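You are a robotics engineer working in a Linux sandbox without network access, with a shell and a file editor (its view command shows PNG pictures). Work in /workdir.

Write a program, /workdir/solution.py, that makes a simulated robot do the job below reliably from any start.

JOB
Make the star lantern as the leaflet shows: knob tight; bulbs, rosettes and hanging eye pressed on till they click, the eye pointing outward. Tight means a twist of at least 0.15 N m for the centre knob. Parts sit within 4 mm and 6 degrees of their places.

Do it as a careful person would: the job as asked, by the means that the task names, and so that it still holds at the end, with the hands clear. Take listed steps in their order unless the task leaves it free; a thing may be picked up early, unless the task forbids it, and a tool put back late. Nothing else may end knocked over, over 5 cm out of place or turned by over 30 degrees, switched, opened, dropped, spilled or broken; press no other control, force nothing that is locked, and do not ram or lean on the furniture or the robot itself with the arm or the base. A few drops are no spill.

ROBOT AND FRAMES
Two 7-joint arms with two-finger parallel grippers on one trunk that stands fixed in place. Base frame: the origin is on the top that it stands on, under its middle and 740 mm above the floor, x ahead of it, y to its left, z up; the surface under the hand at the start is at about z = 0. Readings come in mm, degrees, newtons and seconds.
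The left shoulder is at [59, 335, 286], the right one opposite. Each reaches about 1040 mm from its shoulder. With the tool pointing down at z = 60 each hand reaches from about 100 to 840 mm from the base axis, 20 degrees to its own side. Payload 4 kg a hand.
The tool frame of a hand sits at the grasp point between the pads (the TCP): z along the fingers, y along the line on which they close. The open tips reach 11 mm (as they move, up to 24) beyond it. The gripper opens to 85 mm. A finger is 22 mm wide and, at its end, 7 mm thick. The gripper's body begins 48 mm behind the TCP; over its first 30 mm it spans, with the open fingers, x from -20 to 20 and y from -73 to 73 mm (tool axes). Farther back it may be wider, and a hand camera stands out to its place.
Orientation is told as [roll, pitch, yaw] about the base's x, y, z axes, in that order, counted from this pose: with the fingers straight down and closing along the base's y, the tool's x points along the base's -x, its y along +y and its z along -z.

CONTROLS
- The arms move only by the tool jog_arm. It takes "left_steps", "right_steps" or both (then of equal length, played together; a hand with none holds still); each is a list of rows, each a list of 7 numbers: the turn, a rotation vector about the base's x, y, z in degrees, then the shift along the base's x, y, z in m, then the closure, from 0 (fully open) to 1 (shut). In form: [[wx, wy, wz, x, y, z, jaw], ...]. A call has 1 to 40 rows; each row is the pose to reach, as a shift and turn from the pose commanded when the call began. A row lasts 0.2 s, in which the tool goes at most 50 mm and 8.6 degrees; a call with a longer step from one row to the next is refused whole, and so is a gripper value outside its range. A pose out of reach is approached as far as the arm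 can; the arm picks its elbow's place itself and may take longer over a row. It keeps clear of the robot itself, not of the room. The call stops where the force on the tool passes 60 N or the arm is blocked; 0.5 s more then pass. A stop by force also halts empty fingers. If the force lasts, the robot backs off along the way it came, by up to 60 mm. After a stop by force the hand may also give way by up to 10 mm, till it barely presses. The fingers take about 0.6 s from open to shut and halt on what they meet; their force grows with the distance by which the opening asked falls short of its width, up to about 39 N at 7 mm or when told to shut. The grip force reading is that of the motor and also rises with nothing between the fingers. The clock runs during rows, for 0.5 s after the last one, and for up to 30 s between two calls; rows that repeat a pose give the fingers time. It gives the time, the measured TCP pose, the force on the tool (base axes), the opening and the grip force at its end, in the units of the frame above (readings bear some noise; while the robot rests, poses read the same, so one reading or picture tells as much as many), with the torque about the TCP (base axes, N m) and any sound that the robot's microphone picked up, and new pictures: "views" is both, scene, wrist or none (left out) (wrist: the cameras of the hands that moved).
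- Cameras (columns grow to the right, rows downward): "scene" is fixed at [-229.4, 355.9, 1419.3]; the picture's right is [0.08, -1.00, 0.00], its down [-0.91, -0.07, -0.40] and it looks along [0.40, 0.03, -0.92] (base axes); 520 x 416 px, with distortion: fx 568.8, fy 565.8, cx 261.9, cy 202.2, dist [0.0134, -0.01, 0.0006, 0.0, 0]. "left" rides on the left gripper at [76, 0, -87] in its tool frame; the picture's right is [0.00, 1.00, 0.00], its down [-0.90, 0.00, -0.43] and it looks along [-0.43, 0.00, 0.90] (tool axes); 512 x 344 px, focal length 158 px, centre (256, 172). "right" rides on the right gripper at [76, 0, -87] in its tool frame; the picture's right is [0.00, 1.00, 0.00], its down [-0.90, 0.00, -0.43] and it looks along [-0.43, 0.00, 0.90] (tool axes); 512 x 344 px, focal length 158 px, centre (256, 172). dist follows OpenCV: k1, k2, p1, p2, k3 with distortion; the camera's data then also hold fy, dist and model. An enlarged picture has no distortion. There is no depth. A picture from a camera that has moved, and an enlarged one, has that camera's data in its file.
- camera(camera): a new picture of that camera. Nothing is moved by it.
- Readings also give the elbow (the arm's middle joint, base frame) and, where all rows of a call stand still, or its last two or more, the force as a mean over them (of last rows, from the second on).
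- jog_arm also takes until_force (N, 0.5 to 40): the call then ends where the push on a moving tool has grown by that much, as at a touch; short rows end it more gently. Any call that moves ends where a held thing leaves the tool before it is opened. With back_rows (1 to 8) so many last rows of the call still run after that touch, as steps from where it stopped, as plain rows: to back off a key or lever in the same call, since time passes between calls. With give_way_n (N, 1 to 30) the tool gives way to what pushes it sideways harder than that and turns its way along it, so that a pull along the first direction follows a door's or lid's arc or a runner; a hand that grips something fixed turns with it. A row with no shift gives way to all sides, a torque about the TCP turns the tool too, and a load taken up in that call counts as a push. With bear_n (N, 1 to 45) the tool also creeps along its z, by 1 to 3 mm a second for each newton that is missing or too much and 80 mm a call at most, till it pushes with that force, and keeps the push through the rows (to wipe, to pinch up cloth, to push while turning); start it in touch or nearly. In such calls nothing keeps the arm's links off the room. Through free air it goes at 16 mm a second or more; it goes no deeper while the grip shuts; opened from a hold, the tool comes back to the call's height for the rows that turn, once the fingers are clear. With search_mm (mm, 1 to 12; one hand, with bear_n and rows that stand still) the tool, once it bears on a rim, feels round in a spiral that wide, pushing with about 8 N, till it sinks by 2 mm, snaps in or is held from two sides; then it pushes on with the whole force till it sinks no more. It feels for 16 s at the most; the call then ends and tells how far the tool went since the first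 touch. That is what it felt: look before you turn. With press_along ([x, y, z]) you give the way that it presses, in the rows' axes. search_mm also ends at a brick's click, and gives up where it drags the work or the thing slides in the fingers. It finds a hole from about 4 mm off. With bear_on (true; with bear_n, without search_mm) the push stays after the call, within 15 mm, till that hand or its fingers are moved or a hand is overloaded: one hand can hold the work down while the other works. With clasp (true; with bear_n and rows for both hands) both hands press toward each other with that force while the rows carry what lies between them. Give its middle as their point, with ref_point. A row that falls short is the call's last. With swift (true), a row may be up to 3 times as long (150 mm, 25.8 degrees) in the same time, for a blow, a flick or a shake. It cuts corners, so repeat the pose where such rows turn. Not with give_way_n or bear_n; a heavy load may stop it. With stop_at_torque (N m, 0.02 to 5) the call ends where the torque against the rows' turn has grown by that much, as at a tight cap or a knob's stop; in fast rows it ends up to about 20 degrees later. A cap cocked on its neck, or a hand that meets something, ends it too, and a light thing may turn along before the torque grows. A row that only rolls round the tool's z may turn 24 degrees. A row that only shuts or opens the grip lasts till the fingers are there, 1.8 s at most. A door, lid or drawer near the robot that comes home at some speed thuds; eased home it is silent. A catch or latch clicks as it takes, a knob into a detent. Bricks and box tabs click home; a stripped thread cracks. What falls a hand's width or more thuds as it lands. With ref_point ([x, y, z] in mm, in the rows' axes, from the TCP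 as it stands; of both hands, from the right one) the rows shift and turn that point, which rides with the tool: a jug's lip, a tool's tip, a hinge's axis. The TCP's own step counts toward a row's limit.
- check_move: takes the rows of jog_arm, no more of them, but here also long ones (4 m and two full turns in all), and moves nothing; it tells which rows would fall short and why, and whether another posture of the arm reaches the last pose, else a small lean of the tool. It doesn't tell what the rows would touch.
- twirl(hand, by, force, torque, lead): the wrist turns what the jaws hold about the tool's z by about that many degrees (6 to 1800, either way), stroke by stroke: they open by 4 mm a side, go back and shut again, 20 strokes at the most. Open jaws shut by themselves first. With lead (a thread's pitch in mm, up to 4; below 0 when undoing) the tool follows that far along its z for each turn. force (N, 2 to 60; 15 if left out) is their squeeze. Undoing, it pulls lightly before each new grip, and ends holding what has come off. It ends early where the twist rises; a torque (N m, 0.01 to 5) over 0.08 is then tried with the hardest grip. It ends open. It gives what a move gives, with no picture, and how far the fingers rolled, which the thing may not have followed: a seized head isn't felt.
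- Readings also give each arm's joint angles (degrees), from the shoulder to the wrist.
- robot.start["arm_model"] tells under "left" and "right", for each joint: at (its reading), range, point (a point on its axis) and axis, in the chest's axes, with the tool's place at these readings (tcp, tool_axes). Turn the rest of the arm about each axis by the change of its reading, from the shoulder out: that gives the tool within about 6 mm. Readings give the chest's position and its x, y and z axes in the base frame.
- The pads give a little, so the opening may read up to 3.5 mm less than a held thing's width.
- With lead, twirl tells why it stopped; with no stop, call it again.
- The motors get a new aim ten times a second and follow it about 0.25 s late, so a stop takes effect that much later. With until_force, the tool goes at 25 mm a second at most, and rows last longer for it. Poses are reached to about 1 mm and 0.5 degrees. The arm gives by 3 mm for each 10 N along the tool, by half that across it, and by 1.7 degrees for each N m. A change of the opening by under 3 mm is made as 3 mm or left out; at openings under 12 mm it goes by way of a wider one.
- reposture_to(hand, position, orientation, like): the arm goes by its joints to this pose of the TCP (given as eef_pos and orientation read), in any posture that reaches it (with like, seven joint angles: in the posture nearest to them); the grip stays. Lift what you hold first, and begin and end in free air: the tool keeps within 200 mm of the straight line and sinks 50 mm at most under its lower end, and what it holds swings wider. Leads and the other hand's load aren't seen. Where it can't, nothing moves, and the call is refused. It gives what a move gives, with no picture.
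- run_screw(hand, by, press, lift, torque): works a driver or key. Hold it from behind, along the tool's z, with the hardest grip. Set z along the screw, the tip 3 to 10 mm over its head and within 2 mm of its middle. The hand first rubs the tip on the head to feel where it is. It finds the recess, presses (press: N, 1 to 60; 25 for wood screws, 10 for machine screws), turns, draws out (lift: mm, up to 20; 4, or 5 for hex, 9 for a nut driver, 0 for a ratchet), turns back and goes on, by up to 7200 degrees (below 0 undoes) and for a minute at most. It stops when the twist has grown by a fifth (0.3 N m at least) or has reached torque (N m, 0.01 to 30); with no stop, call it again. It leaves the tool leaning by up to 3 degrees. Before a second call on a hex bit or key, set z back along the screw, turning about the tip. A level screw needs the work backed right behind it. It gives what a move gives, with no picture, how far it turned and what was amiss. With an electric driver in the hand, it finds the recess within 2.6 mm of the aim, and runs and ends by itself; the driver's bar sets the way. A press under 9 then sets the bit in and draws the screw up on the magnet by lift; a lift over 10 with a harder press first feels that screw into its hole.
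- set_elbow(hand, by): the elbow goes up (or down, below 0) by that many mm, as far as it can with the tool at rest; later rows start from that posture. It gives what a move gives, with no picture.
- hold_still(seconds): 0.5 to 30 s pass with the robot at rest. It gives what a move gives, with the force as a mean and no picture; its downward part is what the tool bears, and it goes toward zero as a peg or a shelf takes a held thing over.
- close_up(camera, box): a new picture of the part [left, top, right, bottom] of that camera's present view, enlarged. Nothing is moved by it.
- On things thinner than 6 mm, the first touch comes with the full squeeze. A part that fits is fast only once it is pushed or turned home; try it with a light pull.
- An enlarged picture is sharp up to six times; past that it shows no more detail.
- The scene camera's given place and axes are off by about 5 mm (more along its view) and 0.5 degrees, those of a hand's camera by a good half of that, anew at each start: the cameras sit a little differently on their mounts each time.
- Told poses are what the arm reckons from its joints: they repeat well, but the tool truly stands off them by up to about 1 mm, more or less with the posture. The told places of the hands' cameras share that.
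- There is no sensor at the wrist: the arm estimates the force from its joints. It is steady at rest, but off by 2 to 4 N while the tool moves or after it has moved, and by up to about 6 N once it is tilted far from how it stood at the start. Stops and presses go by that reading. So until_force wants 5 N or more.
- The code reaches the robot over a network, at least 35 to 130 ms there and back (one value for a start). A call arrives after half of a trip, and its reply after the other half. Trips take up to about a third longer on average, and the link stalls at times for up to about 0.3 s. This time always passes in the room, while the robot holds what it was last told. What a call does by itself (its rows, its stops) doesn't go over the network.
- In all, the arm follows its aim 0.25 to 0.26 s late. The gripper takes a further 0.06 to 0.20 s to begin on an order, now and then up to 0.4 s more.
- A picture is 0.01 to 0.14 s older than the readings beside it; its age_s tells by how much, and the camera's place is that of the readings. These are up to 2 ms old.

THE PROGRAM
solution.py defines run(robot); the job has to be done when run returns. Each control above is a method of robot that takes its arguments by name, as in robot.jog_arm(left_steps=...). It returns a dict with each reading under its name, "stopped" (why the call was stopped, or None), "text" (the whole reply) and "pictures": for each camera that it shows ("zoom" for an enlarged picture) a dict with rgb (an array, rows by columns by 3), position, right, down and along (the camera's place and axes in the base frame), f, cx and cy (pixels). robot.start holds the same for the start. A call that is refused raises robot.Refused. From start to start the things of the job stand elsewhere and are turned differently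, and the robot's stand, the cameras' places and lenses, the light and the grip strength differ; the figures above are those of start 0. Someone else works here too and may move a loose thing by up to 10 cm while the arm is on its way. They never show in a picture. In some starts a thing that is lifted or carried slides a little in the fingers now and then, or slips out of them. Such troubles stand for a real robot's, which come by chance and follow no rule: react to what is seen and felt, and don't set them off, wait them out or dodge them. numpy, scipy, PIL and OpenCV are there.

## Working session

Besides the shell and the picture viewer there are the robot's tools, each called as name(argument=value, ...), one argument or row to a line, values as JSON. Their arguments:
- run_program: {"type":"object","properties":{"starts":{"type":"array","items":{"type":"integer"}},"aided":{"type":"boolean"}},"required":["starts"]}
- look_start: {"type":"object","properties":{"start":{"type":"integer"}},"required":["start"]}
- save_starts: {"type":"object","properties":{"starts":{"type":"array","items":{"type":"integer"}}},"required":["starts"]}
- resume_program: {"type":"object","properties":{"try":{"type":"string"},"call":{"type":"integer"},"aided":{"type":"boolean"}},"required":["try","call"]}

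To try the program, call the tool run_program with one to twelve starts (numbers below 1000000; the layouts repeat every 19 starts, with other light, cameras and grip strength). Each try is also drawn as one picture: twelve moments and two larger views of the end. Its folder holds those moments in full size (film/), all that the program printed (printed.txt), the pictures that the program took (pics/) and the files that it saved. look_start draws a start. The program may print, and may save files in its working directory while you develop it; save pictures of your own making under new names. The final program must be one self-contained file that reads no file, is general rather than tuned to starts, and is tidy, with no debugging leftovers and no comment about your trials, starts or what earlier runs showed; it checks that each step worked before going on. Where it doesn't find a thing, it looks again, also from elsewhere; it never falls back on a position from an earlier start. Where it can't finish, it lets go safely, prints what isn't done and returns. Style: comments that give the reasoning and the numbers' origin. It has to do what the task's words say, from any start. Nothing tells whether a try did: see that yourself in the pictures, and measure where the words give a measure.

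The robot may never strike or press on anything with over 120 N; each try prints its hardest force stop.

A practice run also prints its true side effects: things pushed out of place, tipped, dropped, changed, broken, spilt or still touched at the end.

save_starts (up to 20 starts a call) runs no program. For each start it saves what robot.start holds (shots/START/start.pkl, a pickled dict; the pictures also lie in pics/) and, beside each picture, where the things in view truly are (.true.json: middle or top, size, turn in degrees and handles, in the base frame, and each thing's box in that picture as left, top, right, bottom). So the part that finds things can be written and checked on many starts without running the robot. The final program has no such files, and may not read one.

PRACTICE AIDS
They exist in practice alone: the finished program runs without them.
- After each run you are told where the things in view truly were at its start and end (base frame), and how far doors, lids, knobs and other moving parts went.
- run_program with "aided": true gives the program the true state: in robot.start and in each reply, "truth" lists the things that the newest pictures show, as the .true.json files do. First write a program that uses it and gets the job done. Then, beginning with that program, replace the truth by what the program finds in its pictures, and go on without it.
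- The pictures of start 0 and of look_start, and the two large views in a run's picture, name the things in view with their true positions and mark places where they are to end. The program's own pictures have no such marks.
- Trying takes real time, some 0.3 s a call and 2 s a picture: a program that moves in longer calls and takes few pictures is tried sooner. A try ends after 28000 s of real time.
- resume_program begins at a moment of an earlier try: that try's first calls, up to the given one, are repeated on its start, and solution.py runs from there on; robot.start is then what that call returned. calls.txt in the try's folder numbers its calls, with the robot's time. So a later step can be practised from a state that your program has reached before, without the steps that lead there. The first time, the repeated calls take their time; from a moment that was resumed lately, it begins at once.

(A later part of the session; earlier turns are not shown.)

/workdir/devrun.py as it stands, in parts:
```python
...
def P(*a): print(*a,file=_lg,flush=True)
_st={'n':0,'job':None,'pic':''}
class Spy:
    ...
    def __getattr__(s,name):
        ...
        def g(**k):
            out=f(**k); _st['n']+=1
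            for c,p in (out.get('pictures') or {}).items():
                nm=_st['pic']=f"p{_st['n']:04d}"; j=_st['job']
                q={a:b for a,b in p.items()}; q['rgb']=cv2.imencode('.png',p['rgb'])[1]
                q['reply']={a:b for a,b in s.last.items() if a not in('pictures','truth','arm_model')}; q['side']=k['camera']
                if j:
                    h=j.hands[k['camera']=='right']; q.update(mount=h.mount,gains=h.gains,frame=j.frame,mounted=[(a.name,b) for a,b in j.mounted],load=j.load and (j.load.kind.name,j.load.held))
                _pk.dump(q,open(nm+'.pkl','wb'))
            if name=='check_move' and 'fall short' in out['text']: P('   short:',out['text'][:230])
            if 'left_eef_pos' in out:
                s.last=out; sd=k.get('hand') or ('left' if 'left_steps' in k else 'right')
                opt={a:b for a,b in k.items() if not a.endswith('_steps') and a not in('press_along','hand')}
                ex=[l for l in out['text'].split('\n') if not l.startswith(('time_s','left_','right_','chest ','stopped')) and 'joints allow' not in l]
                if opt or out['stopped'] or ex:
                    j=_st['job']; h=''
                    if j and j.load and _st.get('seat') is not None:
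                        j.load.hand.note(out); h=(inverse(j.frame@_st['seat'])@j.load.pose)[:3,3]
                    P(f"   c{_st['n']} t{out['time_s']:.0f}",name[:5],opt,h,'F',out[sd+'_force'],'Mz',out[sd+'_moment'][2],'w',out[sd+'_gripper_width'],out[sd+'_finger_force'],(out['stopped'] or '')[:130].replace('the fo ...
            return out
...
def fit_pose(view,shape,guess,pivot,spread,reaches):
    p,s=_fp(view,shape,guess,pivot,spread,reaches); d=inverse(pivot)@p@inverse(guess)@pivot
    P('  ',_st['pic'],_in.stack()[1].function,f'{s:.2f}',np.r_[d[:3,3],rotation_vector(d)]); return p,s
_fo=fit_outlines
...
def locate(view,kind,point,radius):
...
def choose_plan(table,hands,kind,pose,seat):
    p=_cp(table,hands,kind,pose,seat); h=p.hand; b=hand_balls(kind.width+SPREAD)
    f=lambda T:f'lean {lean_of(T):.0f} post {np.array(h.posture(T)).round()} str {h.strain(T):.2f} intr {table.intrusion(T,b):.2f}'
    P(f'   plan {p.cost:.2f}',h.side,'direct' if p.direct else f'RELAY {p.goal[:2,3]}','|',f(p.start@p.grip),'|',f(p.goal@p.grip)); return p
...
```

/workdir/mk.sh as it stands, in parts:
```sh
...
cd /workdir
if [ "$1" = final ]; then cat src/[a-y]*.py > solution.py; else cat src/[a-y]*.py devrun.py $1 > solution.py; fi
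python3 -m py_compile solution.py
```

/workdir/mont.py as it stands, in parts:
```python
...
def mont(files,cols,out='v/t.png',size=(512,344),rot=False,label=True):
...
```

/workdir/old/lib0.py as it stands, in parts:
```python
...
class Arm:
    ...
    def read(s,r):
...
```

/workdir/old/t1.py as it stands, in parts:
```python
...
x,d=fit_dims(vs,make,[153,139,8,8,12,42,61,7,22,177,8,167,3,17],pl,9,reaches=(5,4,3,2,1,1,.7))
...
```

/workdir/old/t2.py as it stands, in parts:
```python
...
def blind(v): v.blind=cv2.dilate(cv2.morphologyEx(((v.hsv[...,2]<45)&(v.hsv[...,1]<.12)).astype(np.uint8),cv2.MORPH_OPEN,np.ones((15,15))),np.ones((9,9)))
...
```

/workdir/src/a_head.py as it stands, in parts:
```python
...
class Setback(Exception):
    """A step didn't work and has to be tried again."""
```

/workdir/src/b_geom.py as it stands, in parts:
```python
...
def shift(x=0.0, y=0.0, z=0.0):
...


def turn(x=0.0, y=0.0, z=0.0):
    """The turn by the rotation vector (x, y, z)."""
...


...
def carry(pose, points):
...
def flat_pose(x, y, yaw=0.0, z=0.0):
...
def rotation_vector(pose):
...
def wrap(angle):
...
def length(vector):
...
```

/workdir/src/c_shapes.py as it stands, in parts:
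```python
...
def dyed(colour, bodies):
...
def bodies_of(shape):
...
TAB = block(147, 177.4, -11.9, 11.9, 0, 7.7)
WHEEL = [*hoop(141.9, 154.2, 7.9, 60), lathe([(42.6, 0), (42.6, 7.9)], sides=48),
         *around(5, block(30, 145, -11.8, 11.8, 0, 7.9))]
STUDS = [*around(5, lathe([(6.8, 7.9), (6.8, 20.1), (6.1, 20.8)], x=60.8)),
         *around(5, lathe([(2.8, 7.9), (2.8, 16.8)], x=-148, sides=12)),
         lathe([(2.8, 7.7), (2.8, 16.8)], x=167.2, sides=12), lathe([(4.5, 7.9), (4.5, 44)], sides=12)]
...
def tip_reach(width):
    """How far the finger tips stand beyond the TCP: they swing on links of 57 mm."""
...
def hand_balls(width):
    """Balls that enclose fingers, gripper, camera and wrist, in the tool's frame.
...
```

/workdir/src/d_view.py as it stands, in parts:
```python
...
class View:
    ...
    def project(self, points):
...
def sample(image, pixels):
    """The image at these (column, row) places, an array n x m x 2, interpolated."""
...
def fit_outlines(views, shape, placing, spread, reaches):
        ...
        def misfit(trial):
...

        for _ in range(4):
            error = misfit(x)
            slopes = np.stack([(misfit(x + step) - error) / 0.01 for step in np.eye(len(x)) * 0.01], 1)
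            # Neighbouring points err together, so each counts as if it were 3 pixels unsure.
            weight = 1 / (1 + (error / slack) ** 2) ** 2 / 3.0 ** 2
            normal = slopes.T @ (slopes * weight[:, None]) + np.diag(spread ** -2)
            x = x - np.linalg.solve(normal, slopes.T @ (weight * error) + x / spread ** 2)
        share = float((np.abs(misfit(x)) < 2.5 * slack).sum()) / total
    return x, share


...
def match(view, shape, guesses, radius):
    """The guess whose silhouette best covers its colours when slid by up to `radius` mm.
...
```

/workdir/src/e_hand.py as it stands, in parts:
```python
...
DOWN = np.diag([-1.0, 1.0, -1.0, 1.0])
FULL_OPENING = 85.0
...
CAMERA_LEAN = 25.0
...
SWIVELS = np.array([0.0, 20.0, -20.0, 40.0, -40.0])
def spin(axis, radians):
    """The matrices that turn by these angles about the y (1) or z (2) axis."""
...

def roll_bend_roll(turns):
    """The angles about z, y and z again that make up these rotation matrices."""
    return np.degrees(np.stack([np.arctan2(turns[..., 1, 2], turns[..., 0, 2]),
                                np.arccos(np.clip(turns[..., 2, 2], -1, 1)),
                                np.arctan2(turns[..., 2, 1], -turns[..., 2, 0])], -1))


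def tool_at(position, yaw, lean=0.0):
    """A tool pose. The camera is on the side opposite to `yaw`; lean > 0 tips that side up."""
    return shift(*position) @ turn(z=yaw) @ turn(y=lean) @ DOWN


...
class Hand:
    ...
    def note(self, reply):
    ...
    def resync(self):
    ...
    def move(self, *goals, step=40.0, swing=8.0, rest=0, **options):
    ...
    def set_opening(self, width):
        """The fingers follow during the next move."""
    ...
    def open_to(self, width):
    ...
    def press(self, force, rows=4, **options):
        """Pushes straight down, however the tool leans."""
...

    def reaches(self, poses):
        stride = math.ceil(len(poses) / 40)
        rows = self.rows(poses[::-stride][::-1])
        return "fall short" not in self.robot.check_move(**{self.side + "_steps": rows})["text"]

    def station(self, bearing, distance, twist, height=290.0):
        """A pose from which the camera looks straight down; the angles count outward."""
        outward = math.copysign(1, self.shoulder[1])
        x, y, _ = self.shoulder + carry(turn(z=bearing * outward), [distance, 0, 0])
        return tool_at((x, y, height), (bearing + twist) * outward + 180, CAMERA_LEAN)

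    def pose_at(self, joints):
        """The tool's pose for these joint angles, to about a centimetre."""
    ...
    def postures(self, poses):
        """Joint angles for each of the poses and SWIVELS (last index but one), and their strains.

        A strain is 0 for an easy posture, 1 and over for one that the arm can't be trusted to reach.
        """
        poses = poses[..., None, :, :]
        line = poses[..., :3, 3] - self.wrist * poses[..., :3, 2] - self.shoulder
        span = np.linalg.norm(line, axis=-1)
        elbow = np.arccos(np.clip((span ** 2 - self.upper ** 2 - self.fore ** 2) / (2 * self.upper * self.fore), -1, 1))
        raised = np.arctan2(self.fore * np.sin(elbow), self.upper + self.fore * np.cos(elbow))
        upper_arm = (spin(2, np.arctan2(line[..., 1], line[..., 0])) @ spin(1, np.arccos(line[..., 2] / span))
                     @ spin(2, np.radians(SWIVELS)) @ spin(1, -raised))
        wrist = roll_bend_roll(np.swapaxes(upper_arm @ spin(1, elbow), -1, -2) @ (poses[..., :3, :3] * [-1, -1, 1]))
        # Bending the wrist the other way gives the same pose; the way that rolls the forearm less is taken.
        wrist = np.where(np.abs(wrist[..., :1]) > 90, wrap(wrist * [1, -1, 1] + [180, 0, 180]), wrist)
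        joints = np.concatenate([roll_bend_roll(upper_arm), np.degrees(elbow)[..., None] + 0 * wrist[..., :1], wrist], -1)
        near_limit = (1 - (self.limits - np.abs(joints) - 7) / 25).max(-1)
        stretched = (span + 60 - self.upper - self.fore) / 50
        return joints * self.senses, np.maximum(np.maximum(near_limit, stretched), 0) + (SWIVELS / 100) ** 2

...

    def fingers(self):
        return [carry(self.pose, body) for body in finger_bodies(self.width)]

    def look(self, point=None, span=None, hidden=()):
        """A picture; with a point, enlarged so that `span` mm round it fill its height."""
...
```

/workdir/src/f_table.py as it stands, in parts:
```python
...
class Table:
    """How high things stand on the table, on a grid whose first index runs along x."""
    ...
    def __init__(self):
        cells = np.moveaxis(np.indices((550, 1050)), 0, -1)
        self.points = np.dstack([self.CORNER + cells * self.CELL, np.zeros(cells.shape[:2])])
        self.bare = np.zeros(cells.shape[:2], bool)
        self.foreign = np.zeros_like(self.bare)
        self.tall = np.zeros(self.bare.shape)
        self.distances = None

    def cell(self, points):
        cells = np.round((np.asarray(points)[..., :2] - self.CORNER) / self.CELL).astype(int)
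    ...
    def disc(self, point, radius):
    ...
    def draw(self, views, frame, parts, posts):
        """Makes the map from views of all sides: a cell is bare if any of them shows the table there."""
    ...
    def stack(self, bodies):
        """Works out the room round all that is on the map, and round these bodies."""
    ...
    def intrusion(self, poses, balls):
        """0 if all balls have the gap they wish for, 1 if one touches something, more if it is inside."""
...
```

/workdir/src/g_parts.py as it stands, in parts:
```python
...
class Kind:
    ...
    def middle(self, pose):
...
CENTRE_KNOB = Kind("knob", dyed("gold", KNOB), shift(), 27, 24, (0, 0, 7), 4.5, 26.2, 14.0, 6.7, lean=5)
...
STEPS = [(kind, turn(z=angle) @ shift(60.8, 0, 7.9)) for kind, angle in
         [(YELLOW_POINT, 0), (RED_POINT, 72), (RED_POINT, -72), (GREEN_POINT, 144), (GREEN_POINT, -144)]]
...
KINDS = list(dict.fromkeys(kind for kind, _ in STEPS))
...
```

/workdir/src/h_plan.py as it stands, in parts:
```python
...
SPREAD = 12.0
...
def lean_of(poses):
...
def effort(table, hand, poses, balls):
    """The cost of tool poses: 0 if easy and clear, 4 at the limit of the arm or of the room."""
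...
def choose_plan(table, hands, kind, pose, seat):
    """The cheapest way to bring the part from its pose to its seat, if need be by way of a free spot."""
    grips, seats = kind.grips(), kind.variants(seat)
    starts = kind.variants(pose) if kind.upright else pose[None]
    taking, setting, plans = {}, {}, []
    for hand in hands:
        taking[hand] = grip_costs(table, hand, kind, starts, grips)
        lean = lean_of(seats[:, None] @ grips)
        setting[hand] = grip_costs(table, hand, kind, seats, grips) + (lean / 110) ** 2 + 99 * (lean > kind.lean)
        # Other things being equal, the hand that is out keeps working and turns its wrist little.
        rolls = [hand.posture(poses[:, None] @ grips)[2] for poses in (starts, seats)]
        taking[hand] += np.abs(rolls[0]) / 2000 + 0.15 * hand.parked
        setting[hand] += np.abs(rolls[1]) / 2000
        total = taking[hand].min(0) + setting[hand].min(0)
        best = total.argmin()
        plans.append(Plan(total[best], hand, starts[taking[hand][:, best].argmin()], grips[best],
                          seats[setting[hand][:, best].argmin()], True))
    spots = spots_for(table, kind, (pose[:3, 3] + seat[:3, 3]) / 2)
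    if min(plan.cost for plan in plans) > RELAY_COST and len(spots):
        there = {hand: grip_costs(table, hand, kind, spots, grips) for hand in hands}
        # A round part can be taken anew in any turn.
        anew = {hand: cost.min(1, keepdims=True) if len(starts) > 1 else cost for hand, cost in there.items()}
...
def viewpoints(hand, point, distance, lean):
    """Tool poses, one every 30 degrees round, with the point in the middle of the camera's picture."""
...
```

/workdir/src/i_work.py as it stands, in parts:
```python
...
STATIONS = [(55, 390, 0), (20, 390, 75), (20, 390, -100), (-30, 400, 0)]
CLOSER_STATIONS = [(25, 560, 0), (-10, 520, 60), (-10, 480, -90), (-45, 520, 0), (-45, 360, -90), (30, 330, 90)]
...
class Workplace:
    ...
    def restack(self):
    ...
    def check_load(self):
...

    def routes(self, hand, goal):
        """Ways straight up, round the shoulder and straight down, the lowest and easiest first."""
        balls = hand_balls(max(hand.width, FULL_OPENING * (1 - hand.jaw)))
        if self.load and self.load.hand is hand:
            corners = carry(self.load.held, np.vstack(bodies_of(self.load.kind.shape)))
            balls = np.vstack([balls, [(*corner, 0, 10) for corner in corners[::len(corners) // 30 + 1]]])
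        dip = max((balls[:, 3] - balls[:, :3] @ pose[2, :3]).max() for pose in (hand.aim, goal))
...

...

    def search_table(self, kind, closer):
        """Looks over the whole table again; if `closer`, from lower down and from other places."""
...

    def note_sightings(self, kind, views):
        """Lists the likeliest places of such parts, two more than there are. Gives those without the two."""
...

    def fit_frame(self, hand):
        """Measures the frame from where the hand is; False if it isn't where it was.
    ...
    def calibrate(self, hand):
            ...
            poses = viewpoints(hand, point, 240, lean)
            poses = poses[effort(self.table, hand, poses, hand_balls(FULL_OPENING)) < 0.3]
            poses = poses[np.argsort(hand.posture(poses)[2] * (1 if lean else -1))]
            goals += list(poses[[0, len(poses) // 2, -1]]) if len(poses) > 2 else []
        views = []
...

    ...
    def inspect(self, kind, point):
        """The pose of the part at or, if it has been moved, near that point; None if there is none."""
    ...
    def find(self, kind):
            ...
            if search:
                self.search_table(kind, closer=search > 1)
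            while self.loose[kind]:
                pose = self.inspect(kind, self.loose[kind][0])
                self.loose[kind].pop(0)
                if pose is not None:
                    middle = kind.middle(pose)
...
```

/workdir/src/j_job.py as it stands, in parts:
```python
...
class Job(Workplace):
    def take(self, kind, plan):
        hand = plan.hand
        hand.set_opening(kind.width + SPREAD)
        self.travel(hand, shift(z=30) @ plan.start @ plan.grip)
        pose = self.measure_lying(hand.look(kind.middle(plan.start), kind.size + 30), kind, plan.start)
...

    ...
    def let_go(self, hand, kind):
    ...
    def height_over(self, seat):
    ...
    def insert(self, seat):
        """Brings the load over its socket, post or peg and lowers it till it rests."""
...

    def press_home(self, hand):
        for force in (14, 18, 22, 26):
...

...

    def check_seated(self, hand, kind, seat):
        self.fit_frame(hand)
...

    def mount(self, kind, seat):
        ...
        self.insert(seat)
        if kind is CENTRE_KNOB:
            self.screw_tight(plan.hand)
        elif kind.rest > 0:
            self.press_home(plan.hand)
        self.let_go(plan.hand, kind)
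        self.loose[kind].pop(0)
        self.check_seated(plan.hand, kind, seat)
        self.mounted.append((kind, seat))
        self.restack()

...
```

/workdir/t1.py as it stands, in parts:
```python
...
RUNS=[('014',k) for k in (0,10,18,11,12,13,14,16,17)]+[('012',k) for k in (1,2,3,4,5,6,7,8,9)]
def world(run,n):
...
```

View /workdir/v/t.png

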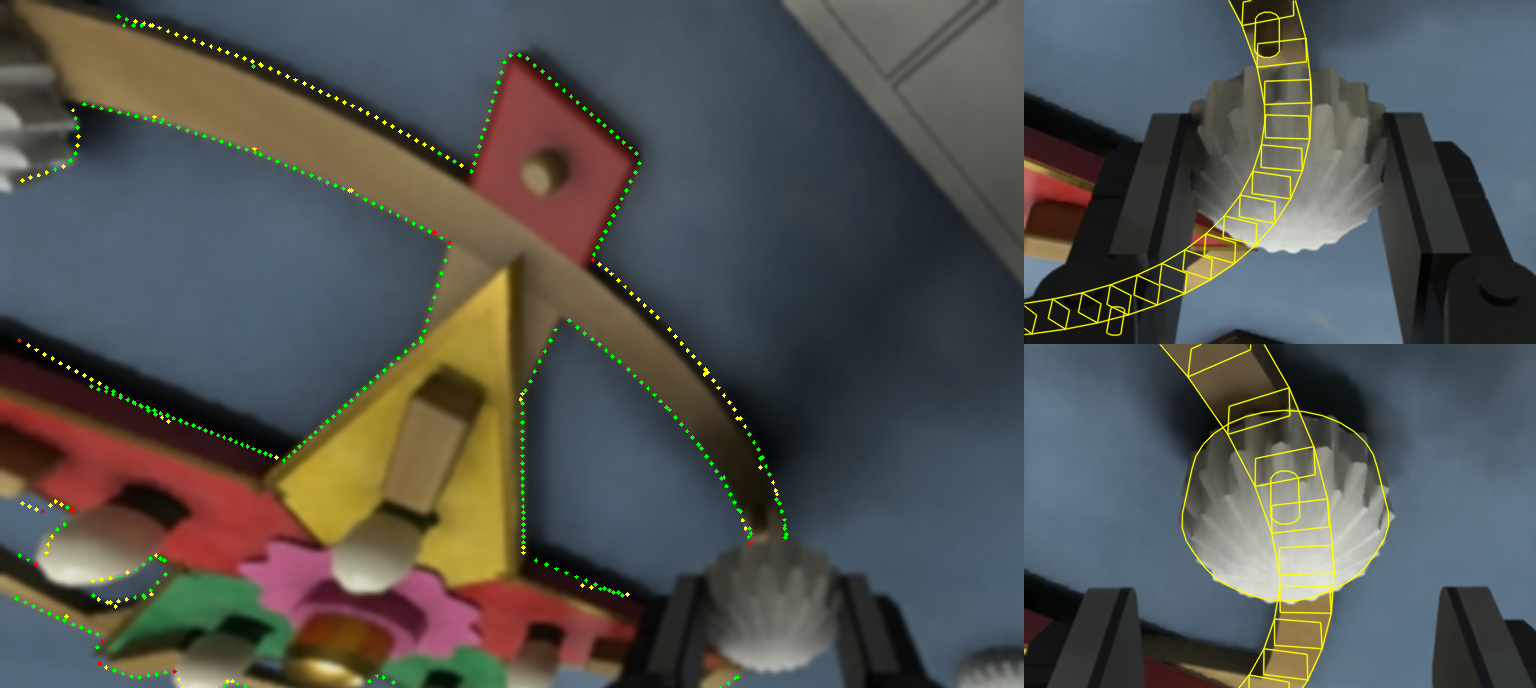

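```bash
cd /workdir && python3 - <<'EOF'
def sub(f,a,b,n=1):
    s=open(f).read(); assert s.count(a)>=1,(f,a); open(f,'w').write(s.replace(a,b) if n==0 else s.replace(a,b,n))
def between(f,a,b,new):
    s=open(f).read(); i=s.index(a); j=s.index(b,i) if b else len(s); open(f,'w').write(s[:i]+new+s[j:])
E='src/e_hand.py'
between(E,'def roll_bend_roll','def tool_at','''def roll_bend_roll(turns, least):
    """The angles about z, y and z again that make up these rotation matrices.

    Bending the other way gives the same turn; the way that keeps angle number `least` small is taken.
    """
    angles = np.degrees(np.stack([np.arctan2(turns[..., 1, 2], turns[..., 0, 2]),
                                  np.arccos(np.clip(turns[..., 2, 2], -1, 1)),
                                  np.arctan2(turns[..., 2, 1], -turns[..., 2, 0])], -1))
    return np.where(np.abs(angles[..., least, None]) > 90, wrap(angles * [1, -1, 1] + [180, 0, 180]), angles)


''')
between(E,'    def reaches(self','    def station','')
between(E,'        wrist = roll_bend_roll(','    def fingers(self','''        wrist = np.swapaxes(upper_arm @ spin(1, elbow), -1, -2) @ (poses[..., :3, :3] * [-1, -1, 1])
        joints = np.insert(np.concatenate([roll_bend_roll(upper_arm, 2), roll_bend_roll(wrist, 0)], -1),
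                           3, np.degrees(elbow), -1)
        near_limit = (1 - (self.limits - np.abs(joints) - 7) / 25).max(-1)
        stretched = (span + 60 - self.upper - self.fore) / 50
        # An upright elbow and a last joint near its middle make for short ways between poses.
        awkward = (SWIVELS / 100) ** 2 + np.abs(joints[..., 6]) / 1500
        return joints * self.senses, np.maximum(np.maximum(near_limit, stretched), 0) + awkward

    def strain(self, poses):
        return self.postures(poses)[1].min(-1)

    def swing_to(self, goal, joints):
        """Goes to the pose by the joints, which unlike rows can't wind the arm against its stops."""
        angles = Rotation.from_matrix(goal[:3, :3] @ DOWN[:3, :3]).as_euler("xyz", degrees=True)
        reply = self.note(self.robot.reposture_to(hand=self.side, position=goal[:3, 3].tolist(),
                                                  orientation=angles.tolist(), like=joints.tolist()))
        self.aim, self.trust = (self.pose, 0) if reply["stopped"] else (goal, 3)
        return reply

''')
D='src/d_view.py'
sub(D,"share = float((np.abs(misfit(x)) < 2.5 * slack).sum()) / total","share = float((np.abs(misfit(x)) < 4 * slack).sum()) / total")
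F='src/f_table.py'
sub(F,"        self.distances = None\n","        self.distances = None\n        self.stack([])\n")
H='src/h_plan.py'
between(H,'        # Other things being equal','        total = taking','''        # Other things being equal, the hand that is out keeps working.
        taking[hand] += 0.15 * hand.parked
''')
I='src/i_work.py'
between(I,'    def routes(self','    def search_table','''    def check_move(self, reply):
        self.check_load()
        if reply["stopped"]:
            raise Setback("the arm was stopped on its way")

    def swing_over(self, hand, goal, joints):
        """Goes straight up, then by the joints to above the goal, as low as is safely clear of everything."""
        balls = hand_balls(hand.width)
        if self.load and self.load.hand is hand:
            corners = carry(self.load.held, np.vstack(bodies_of(self.load.kind.shape)))
            balls = np.vstack([balls, [(*corner, 0, 10) for corner in corners[::len(corners) // 30 + 1]]])
        # In legs of up to 90 degrees the arm takes the straight way through its joints, which is known.
        legs = math.ceil(np.abs(joints - hand.joints).max() / 90 + 0.01)
        postures = np.linspace(hand.joints, joints, 8 * legs + 1)
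        way = np.array([hand.pose_at(posture) for posture in postures])
        way[[0, -1]] = hand.aim, goal
        way[:, 2, 3] -= np.linspace(hand.aim[2, 3], goal[2, 3], len(way))
        dip = (balls[:, 3] - way[:, 2, :3] @ balls[:, :3].T - way[:, 2, 3:]).max()
        lowest = max(hand.aim[2, 3], goal[2, 3], Table.LOW + 10 + dip)
        way = min((shift(z=lowest + rise) @ way for rise in (0, 40, 80, 130, 180, 240)),
                  key=lambda way: effort(self.table, hand, way, balls).max() + way[0, 2, 3] / 300)
        hand.parked = False
        if way[0, 2, 3] > hand.aim[2, 3] + 2:
            self.check_move(hand.move(way[0], step=30))
        for pose, posture in zip(way[8::8], postures[8::8]):
            self.check_move(hand.swing_to(pose, posture))

    def reach(self, hand, goal, opening):
        postures, strains = hand.postures(goal)
        for joints in postures[strains.argsort()[:3]]:
            try:
                self.swing_over(hand, goal, joints)
            except self.robot.Refused:
                continue
            if opening:
                hand.set_opening(opening)
            self.check_move(hand.move(goal, step=30, rest=1))
            if length(hand.pose[:3, 3] - goal[:3, 3]) < 4:
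                return
        hand.shunned.append(goal)
        raise Setback("the arm couldn't reach")

    def park(self, hand):
        if not hand.parked:
            self.reach(hand, hand.station(*STATIONS[0]), FULL_OPENING)
            hand.parked = True

    def travel(self, hand, goal, opening=None):
        """Brings the hand to the goal, and the other out of its way."""
        for other in self.hands:
            if other is not hand:
                self.park(other)
        self.reach(hand, goal, opening)

    def go_over(self, point, distance, hands, avoid=None):
        """Brings a camera over the point, with another turn than the pose `avoid`. Gives its hand."""
        choices = []
        for hand in hands:
            for lean in (CAMERA_LEAN, 5, 45):
                poses = viewpoints(hand, point, distance, lean)
                cost = effort(self.table, hand, poses, hand_balls(FULL_OPENING))
                # The hand that can reach down there is likely to be the one that takes the part.
                cost += abs(lean - CAMERA_LEAN) / 50 + 0.5 * hand.parked
                cost += 0.7 * min(hand.strain(viewpoints(hand, point, 130, 0)).min(), 1)
                if avoid is not None:
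                    cost += 3 * ((poses[:, :3, :3] * avoid[:3, :3]).sum((1, 2)) > 1.5)
                choices.append((cost.min(), hand, poses[cost.argmin()]))
        _, hand, pose = min(choices, key=lambda choice: choice[0])
        self.travel(hand, pose, None if self.load else FULL_OPENING)
        return hand

    def look_from(self, stations, height):
        """Views from those of the stations that have room for the hand."""
        views = []
        for hand in sorted(self.hands, key=lambda hand: hand.parked):
            for station in stations:
                goal = hand.station(*station, height)
                if effort(self.table, hand, goal, hand_balls(FULL_OPENING)) < 2:
                    self.travel(hand, goal, FULL_OPENING)
                    views.append(hand.look())
        return views

    def first_survey(self):
        """Maps the table from above all that may stand on it."""
        views = self.look_from(STATIONS, 290)
        self.frame, score = max((match(view, dyed("wood", WHEEL), [flat_pose(*view.eye[:2, 3], yaw)
                                                                   for yaw in range(0, 72, 9)], 500)
                                 for view in views), key=lambda found: found[1])
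        if score < 0.35:
            raise Setback("the frame isn't in sight")
        parts = [(point, kind.size) for kind in KINDS for point in self.note_sightings(kind, views)]
        self.table.draw(views, self.frame, parts, [np.zeros(3), *(hand.shoulder for hand in self.hands)])
        self.restack()

''')
between(I,'    def search_table','    def note_sightings','')
sub(I,"                self.search_table(kind, closer=search > 1)\n","                self.note_sightings(kind, self.look_from(*[(STATIONS, 290), (CLOSER_STATIONS, 170)][search - 1]))\n")
sub(I,"""                pose = self.inspect(kind, self.loose[kind][0])
                self.loose[kind].pop(0)
""","""                place = self.loose[kind].pop(0)
                # What seems to lie in a tall thing is a picture on a leaflet, or a part of the robot.
                pose = self.inspect(kind, place) if self.table.tall[self.table.cell(place)] < 30 else None
""")
sub(I,"""            poses = poses[np.argsort(hand.posture(poses)[2] * (1 if lean else -1))]
""","""            poses = poses[np.argsort(hand.postures(poses)[0][:, 0, 6] * (1 if lean else -1))]
""")
sub(I,"poses, hand_balls(FULL_OPENING)) < 0.3]","poses, hand_balls(FULL_OPENING)) < 0.35]")
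J='src/j_job.py'
sub(J,"""        hand.set_opening(kind.width + SPREAD)
        self.travel(hand, shift(z=30) @ plan.start @ plan.grip)""","""        self.travel(hand, shift(z=30) @ plan.start @ plan.grip, kind.width + SPREAD)""")
between(J,'    def press_home','    def check_seated','''    def press_home(self, hand, seat):
        """Presses ever harder till it clicks, or till the part slides in the fingers."""
        for force in (14, 19, 24, 29):
            if not hand.clicked and self.height_over(seat) > -2.5:
                hand.press(force)
        return hand.clicked

    def press_on_top(self, kind, seat):
        """Presses with the shut finger tips, for a part that slid in the fingers before it clicked."""
        top = [0, 0, np.vstack(bodies_of(kind.shape))[:, 2].max()]
        tools = np.array([tool_at(top, yaw, lean) @ shift(z=-tip_reach(0))
                          for lean in (0, 20, -20) for yaw in range(0, 360, 30)])
        costs = [effort(self.table, hand, self.frame @ seat @ tools, hand_balls(0)) + lean_of(tools) / 40
                 + 0.3 * hand.parked for hand in self.hands]
        hand, tool = self.hands[np.argmin(np.min(costs, 1))], tools[np.argmin(np.min(costs, 0))]
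        self.travel(hand, self.frame @ seat @ shift(z=25) @ tool, 0.01)
        if not self.fit_frame(hand):
            raise Setback("the frame has moved")
        hand.move(self.frame @ seat @ shift(z=10) @ tool, step=8, rest=1)
        hand.clicked = False
        hand.move(self.frame @ seat @ shift(z=-3) @ tool, step=1.5, until_force=6)
        for force in (20, 28, 36):
            if not hand.clicked:
                hand.press(force)
        hand.move(shift(z=35) @ hand.aim, step=12, rest=1)
        return hand.clicked

    def screw_tight(self, hand):
        """Runs the knob down its thread, then tightens it while pressing the frame on the table."""
        rolled = 0
        while rolled < 12 * 360:
            reply = hand.note(self.robot.twirl(hand=hand.side, by=360 if rolled else 1800, lead=1.0, torque=0.15))
            hand.resync()
            rolled += max(reply["fingers rolled"], 120)
            if not reply["stopped"]:
                continue
            hand.open_to(0)
            hand.press(12, rows=2)
            if all(hand.move(hand.aim @ turn(z=angle), swing=2, bear_n=12, stop_at_torque=0.25)["stopped"]
                   for angle in (50, 16)):
                return
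        raise Setback("it wouldn't get tight")

''')
sub(J,"""        if kind is CENTRE_KNOB:
            self.screw_tight(plan.hand)
        elif kind.rest > 0:
            self.press_home(plan.hand)
        self.let_go(plan.hand, kind)
        self.loose[kind].pop(0)
        self.check_seated(plan.hand, kind, seat)
""","""        home = True
        if kind is CENTRE_KNOB:
            self.screw_tight(plan.hand)
        elif kind.rest > 0:
            home = self.press_home(plan.hand, seat)
        self.let_go(plan.hand, kind)
        self.loose[kind].pop(0)
        self.check_seated(plan.hand, kind, seat)
        if not home and not self.press_on_top(kind, seat):
            print(f"{kind.name}: no click")
""")
R='devrun.py'
sub(R,"post {np.array(h.posture(T)).round()} str","str")
sub(R,"            out=f(**k); _st['n']+=1\n","""            try: out=f(**k)
            except s.Refused as e: P('   REFUSED',name,k.get('hand'),np.round(k.get('position',0)),np.round(k.get('like',0)),str(e)[:100]); raise
            _st['n']+=1
""")
sub(R,"q['side']=k['camera']\n","""q['side']=k['camera']; q['truth']=out.get('truth')
                if j and j.load and q['truth']:
                    m=j.load.kind.middle(j.load.pose); tr=q['truth']['things'] if isinstance(q['truth'],dict) else q['truth']
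                    t=min(tr,key=lambda t:length(t['centre']-m),default=None)
                    if t and length(t['centre']-m)<30: _st['tr']=f" true {t['centre']-m}"
""")
sub(R,"np.r_[d[:3,3],rotation_vector(d)]); return p,s","np.r_[d[:3,3],rotation_vector(d)],_st.pop('tr','')); return p,s")
sub(R,"if not a.endswith('_steps') and a not in('press_along','hand')}","if not a.endswith('_steps') and a not in('press_along','hand','position','orientation','like')}")
sub(R,"                if opt or out['stopped'] or ex:\n","""                if name=='reposture_to' and np.abs(np.array(out[sd+'_joint angles'])-k['like']).max()>40: ex.append(f"like {np.round(k['like'])} got {np.round(out[sd+'_joint angles'])}")
                if (opt or out['stopped'] or ex) and not (opt=={'until_force':8} and not out['stopped'] and not ex):
""")
sub(R,""".replace('the force on the tool changed by as much as was asked; the commanded pose now lies on the row','touch')""",""".replace('stopped in ','').replace('the force on the tool changed by as much as was asked; the commanded pose now lies on the row','touch').split("'s lin")[0]""")
EOF
python3 - <<'EOF'
import json,glob
print(json.load(open(glob.glob('/workdir/shots/15/pics/*.true.json')[0]))['things'][0])
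EOF
cat > t4.py <<'EOF'
from t1 import *
# offline plans from coarse survey poses
for run,n in RUNS:
    vs,F,L,H,t=world(run,n); done=[]; line=f'{n}:'; t0=time.time()
    for k,seat in STEPS:
        if not L[k.name]: continue
        p,_=L[k.name].pop(0)
        v=min((v for v in vs if (lambda q:(q>10).all() and (q<[500,330]).all() and not v.blind[int(q[1]),int(q[0])])(v.project(p))),key=lambda v:length(v.eye[:2,3]-p[:2]),default=None)
        if v is None: continue
        X,sc=locate(v,k,p,10); t.bare|=t.disc(p,k.size/2+3)
        t.stack([carry(F,b) for b in WHEEL+STUDS+[TAB]+done])
        pl=choose_plan(t,H,k,X,F@seat); done+=[carry(seat,b) for b in bodies_of(k.shape)]
        b=hand_balls(k.width+SPREAD); a,g=pl.start@pl.grip,pl.goal@pl.grip
        if pl.cost>2.6: line+=f' [{k.name} {p[:2].round()} {pl.hand.side[0]}{"" if pl.direct else "*"}{pl.cost:.1f} take s{pl.hand.strain(a):.1f} i{t.intrusion(a,b):.1f} set s{pl.hand.strain(g):.1f} i{t.intrusion(g,b):.1f}]'
        else: line+='.' if pl.direct else '*'
    print(line,round(time.time()-t0))
EOF
python3 t4.py
```

```text
{'name': 'yellow star point', 'centre': [284.0, 196.0, 11.0], 'size': [134.0, 69.0, 21.0], 'yaw': -89.0, 'tilt': 0, 'foot_top_z': [0.0, 21.0], 'box': [123, 176, 153, 202]}
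0:...... [bulb [113. 122.] r*5.7 take s0.0 i0.9 set s0.0 i0.0]. [bulb [370. -68.] l*23.5 take s0.0 i2.5 set s0.1 i0.0]*........ 3
10:..... [bulb [ 668. -318.] r2.9 take s0.6 i0.3 set s0.0 i0.0]* [bulb [ 137. -404.] r*7.2 take s1.1 i0.0 set s0.0 i0.0]**........ 3
18:.......*.........* 3
11:.....***.*........ 3
12:.....***. [bulb [ 356. -247.] l*24.1 take s0.1 i2.5 set s0.0 i0.0]........ 3
13:..... [bulb [ 521. -267.] r*3.1 take s0.0 i0.4 set s0.0 i0.0] [bulb [ 260. -465.] r*9.4 take s1.3 i0.4 set s0.1 i0.0]* [bulb [ 260. -294.] l*7.5 take s0.0 i1.2 set s0.0 i0.0]*........ 3
14:.....* [bulb [ 144. -293.] l24.7 take s0.0 i2.7 set s0.1 i0.0] [bulb [ 375. -474.] r*2.6 take s0.3 i0.0 set s0.1 i0.0] [bulb [ 197. -454.] l*7.7 take s0.4 i1.1 set s0.1 i0.0] [bulb [ 261. -269.] l*23.5 take s0.1 i2.5 set s0.0 i0.0]........ 3
16:......***........ [eye [ 248. -452.] r*7.8 take s1.3 i0.0 set s0.0 i0.0] 3
17:.....** [bulb [ 239. -463.] r*4.8 take s0.4 i0.5 set s0.1 i0.0] [bulb [ 415. -305.] r*3.0 take s0.0 i0.4 set s0.0 i0.0]*........ 3
1: [yellow point [146. 133.] r11.0 take s0.0 i1.7 set s0.1 i0.0]....*** [bulb [168. -68.] l*10.5 take s0.0 i1.5 set s0.0 i0.0] [bulb [ 132. -139.] l22.5 take s0.2 i2.5 set s0.2 i0.1]..... [rosette [ 261. -276.] l3.1 take s0.0 i0.8 set s0.0 i0.0].. 3
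2:.....** [bulb [ 181. -509.] l*5.7 take s0.7 i0.5 set s0.1 i0.0]* [bulb [ 217. -316.] l*32.1 take s0.1 i3.0 set s0.0 i0.0]. [knob [ 146. -326.] l*5.1 take s0.1 i0.9 set s0.0 i0.0]... [rosette [ 154. -431.] l2.6 take s0.1 i0.7 set s0.0 i0.0].. 3
3: [yellow point [127. 682.] l11.4 take s0.5 i1.7 set s0.1 i0.0]....*. [bulb [274. 249.] r*6.7 take s0.0 i1.1 set s0.1 i0.0] [bulb [193. 383.] r*5.8 take s0.8 i0.4 set s0.1 i0.0].. [knob [135.  62.] r*50.2 take s0.0 i3.8 set s0.0 i0.0].... [rosette [380. 262.] l4.4 take s0.0 i1.0 set s0.0 i0.0] [eye [618. 199.] l9.8 take s0.5 i1.5 set s0.1 i0.0] 4
4:..... [bulb [ 673. -327.] r*4.0 take s0.3 i0.0 set s0.0 i0.2] [bulb [ 260. -495.] r*7.4 take s1.1 i0.1 set s0.0 i0.0]* [bulb [ 502. -287.] l*14.9 take s0.0 i1.9 set s0.0 i0.0]* [flower [ 567. -274.] r2.7 take s0.1 i0.7 set s0.1 i0.2]....... 3
5:.....* [bulb [ 263. -348.] l*5.6 take s0.9 i0.0 set s0.1 i0.0]* [bulb [ 221. -446.] l*11.8 take s0.5 i1.5 set s0.1 i0.0] [bulb [ 350. -482.] r*24.7 take s0.2 i2.5 set s0.0 i0.1]....... [eye [ 146. -336.] l48.7 take s0.3 i3.8 set s0.1 i0.0] 3
6:.....*. [bulb [ 122. -214.] l*12.7 take s0.1 i1.7 set s0.0 i0.0]* [bulb [ 234. -444.] r*34.6 take s1.6 i2.6 set s0.1 i0.0] [flower [ 478. -311.] l3.0 take s0.0 i0.8 set s0.1 i0.1]... [rosette [ 140. -538.] r3.5 take s0.4 i0.7 set s0.0 i0.0].. [eye [ 95. 645.] l*81.9 take s0.0 i5.0 set s0.0 i0.0] 3
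7:..... [bulb [ 690. -276.] r*19.7 take s0.1 i2.2 set s0.0 i0.3].* [bulb [ 377. -416.] r*19.0 take s0.5 i2.1 set s0.0 i0.0]*........ 3
8: [yellow point [154. 520.] l6.9 take s1.0 i0.0 set s0.8 i0.0].... [bulb [403.  45.] l*5.7 take s0.5 i0.6 set s0.1 i0.0]. [bulb [589. -94.] r*15.5 take s0.3 i1.9 set s0.0 i0.0] [bulb [248.  77.] r*10.8 take s0.0 i1.5 set s0.1 i0.0] [bulb [ 265. -598.] r*5.4 take s0.6 i0.4 set s0.0 i0.0].......* 3
9:..*.. [bulb [ 275. -471.] r*6.4 take s0.8 i0.6 set s0.0 i0.0]* [bulb [ 191. -378.] r*33.6 take s0.4 i3.0 set s0.0 i0.0]**........ 3/workdir/src/f_table.py:33: RuntimeWarning: overflow encountered in multiply
  return cv2.distanceTransform((~cells).astype(np.uint8), cv2.DIST_L2, 5) * self.CELL
```

```bash
cd /workdir && sed -i 's/return cv2.distanceTransform((~cells).astype(np.uint8), cv2.DIST_L2, 5) \* self.CELL/return cv2.distanceTransform((~cells).astype(np.uint8), cv2.DIST_L2, 5).clip(0, 1000) * self.CELL/' src/f_table.py && cat > t5.py <<'EOF'
from t1 import *
ims=[]
C=[(0,370,-68),(12,356,-247),(14,144,-293),(14,261,-269),(14,197,-454),(13,260,-294),(2,217,-316),(5,350,-482),(9,191,-378),(6,234,-444),(7,690,-276),(7,377,-416),(1,132,-139),(1,146,133),(4,502,-287),(5,146,-336),(8,589,-94),(3,127,682)]
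for n,x,y in C:
    run=[r for r,k in RUNS if k==n][0]; vs,F,L,H,t=world(run,n); p=np.array([x,y,8.])
    v=min((v for v in vs if (lambda q:(q>10).all() and (q<[500,330]).all() and not v.blind[int(q[1]),int(q[0])])(v.project(p))),key=lambda v:length(v.eye[:2,3]-p[:2]))
    g=np.linspace(80,-80,240); P=np.stack([x+g[:,None]+0*g,y+g+0*g[:,None],8+0*g[:,None]+0*g],-1)
    im=np.clip(sample(v.rgb,v.project(P))[:,:,::-1]*1.3,0,255).astype(np.uint8).copy()
    cv2.drawContours(im,cv2.findContours((~t.bare[t.cell(P)]).astype(np.uint8),cv2.RETR_LIST,cv2.CHAIN_APPROX_NONE)[0],-1,(0,255,255),1)
    cv2.drawContours(im,cv2.findContours((t.tall[t.cell(P)]>30).astype(np.uint8),cv2.RETR_LIST,cv2.CHAIN_APPROX_NONE)[0],-1,(0,0,255),1)
    cv2.putText(im,f'{n} {x},{y}',(3,14),0,.5,(0,255,0),1); ims.append(im)
mont(ims,6,size=(240,240))
EOF
python3 t5.py
```

```text
(no output)
```

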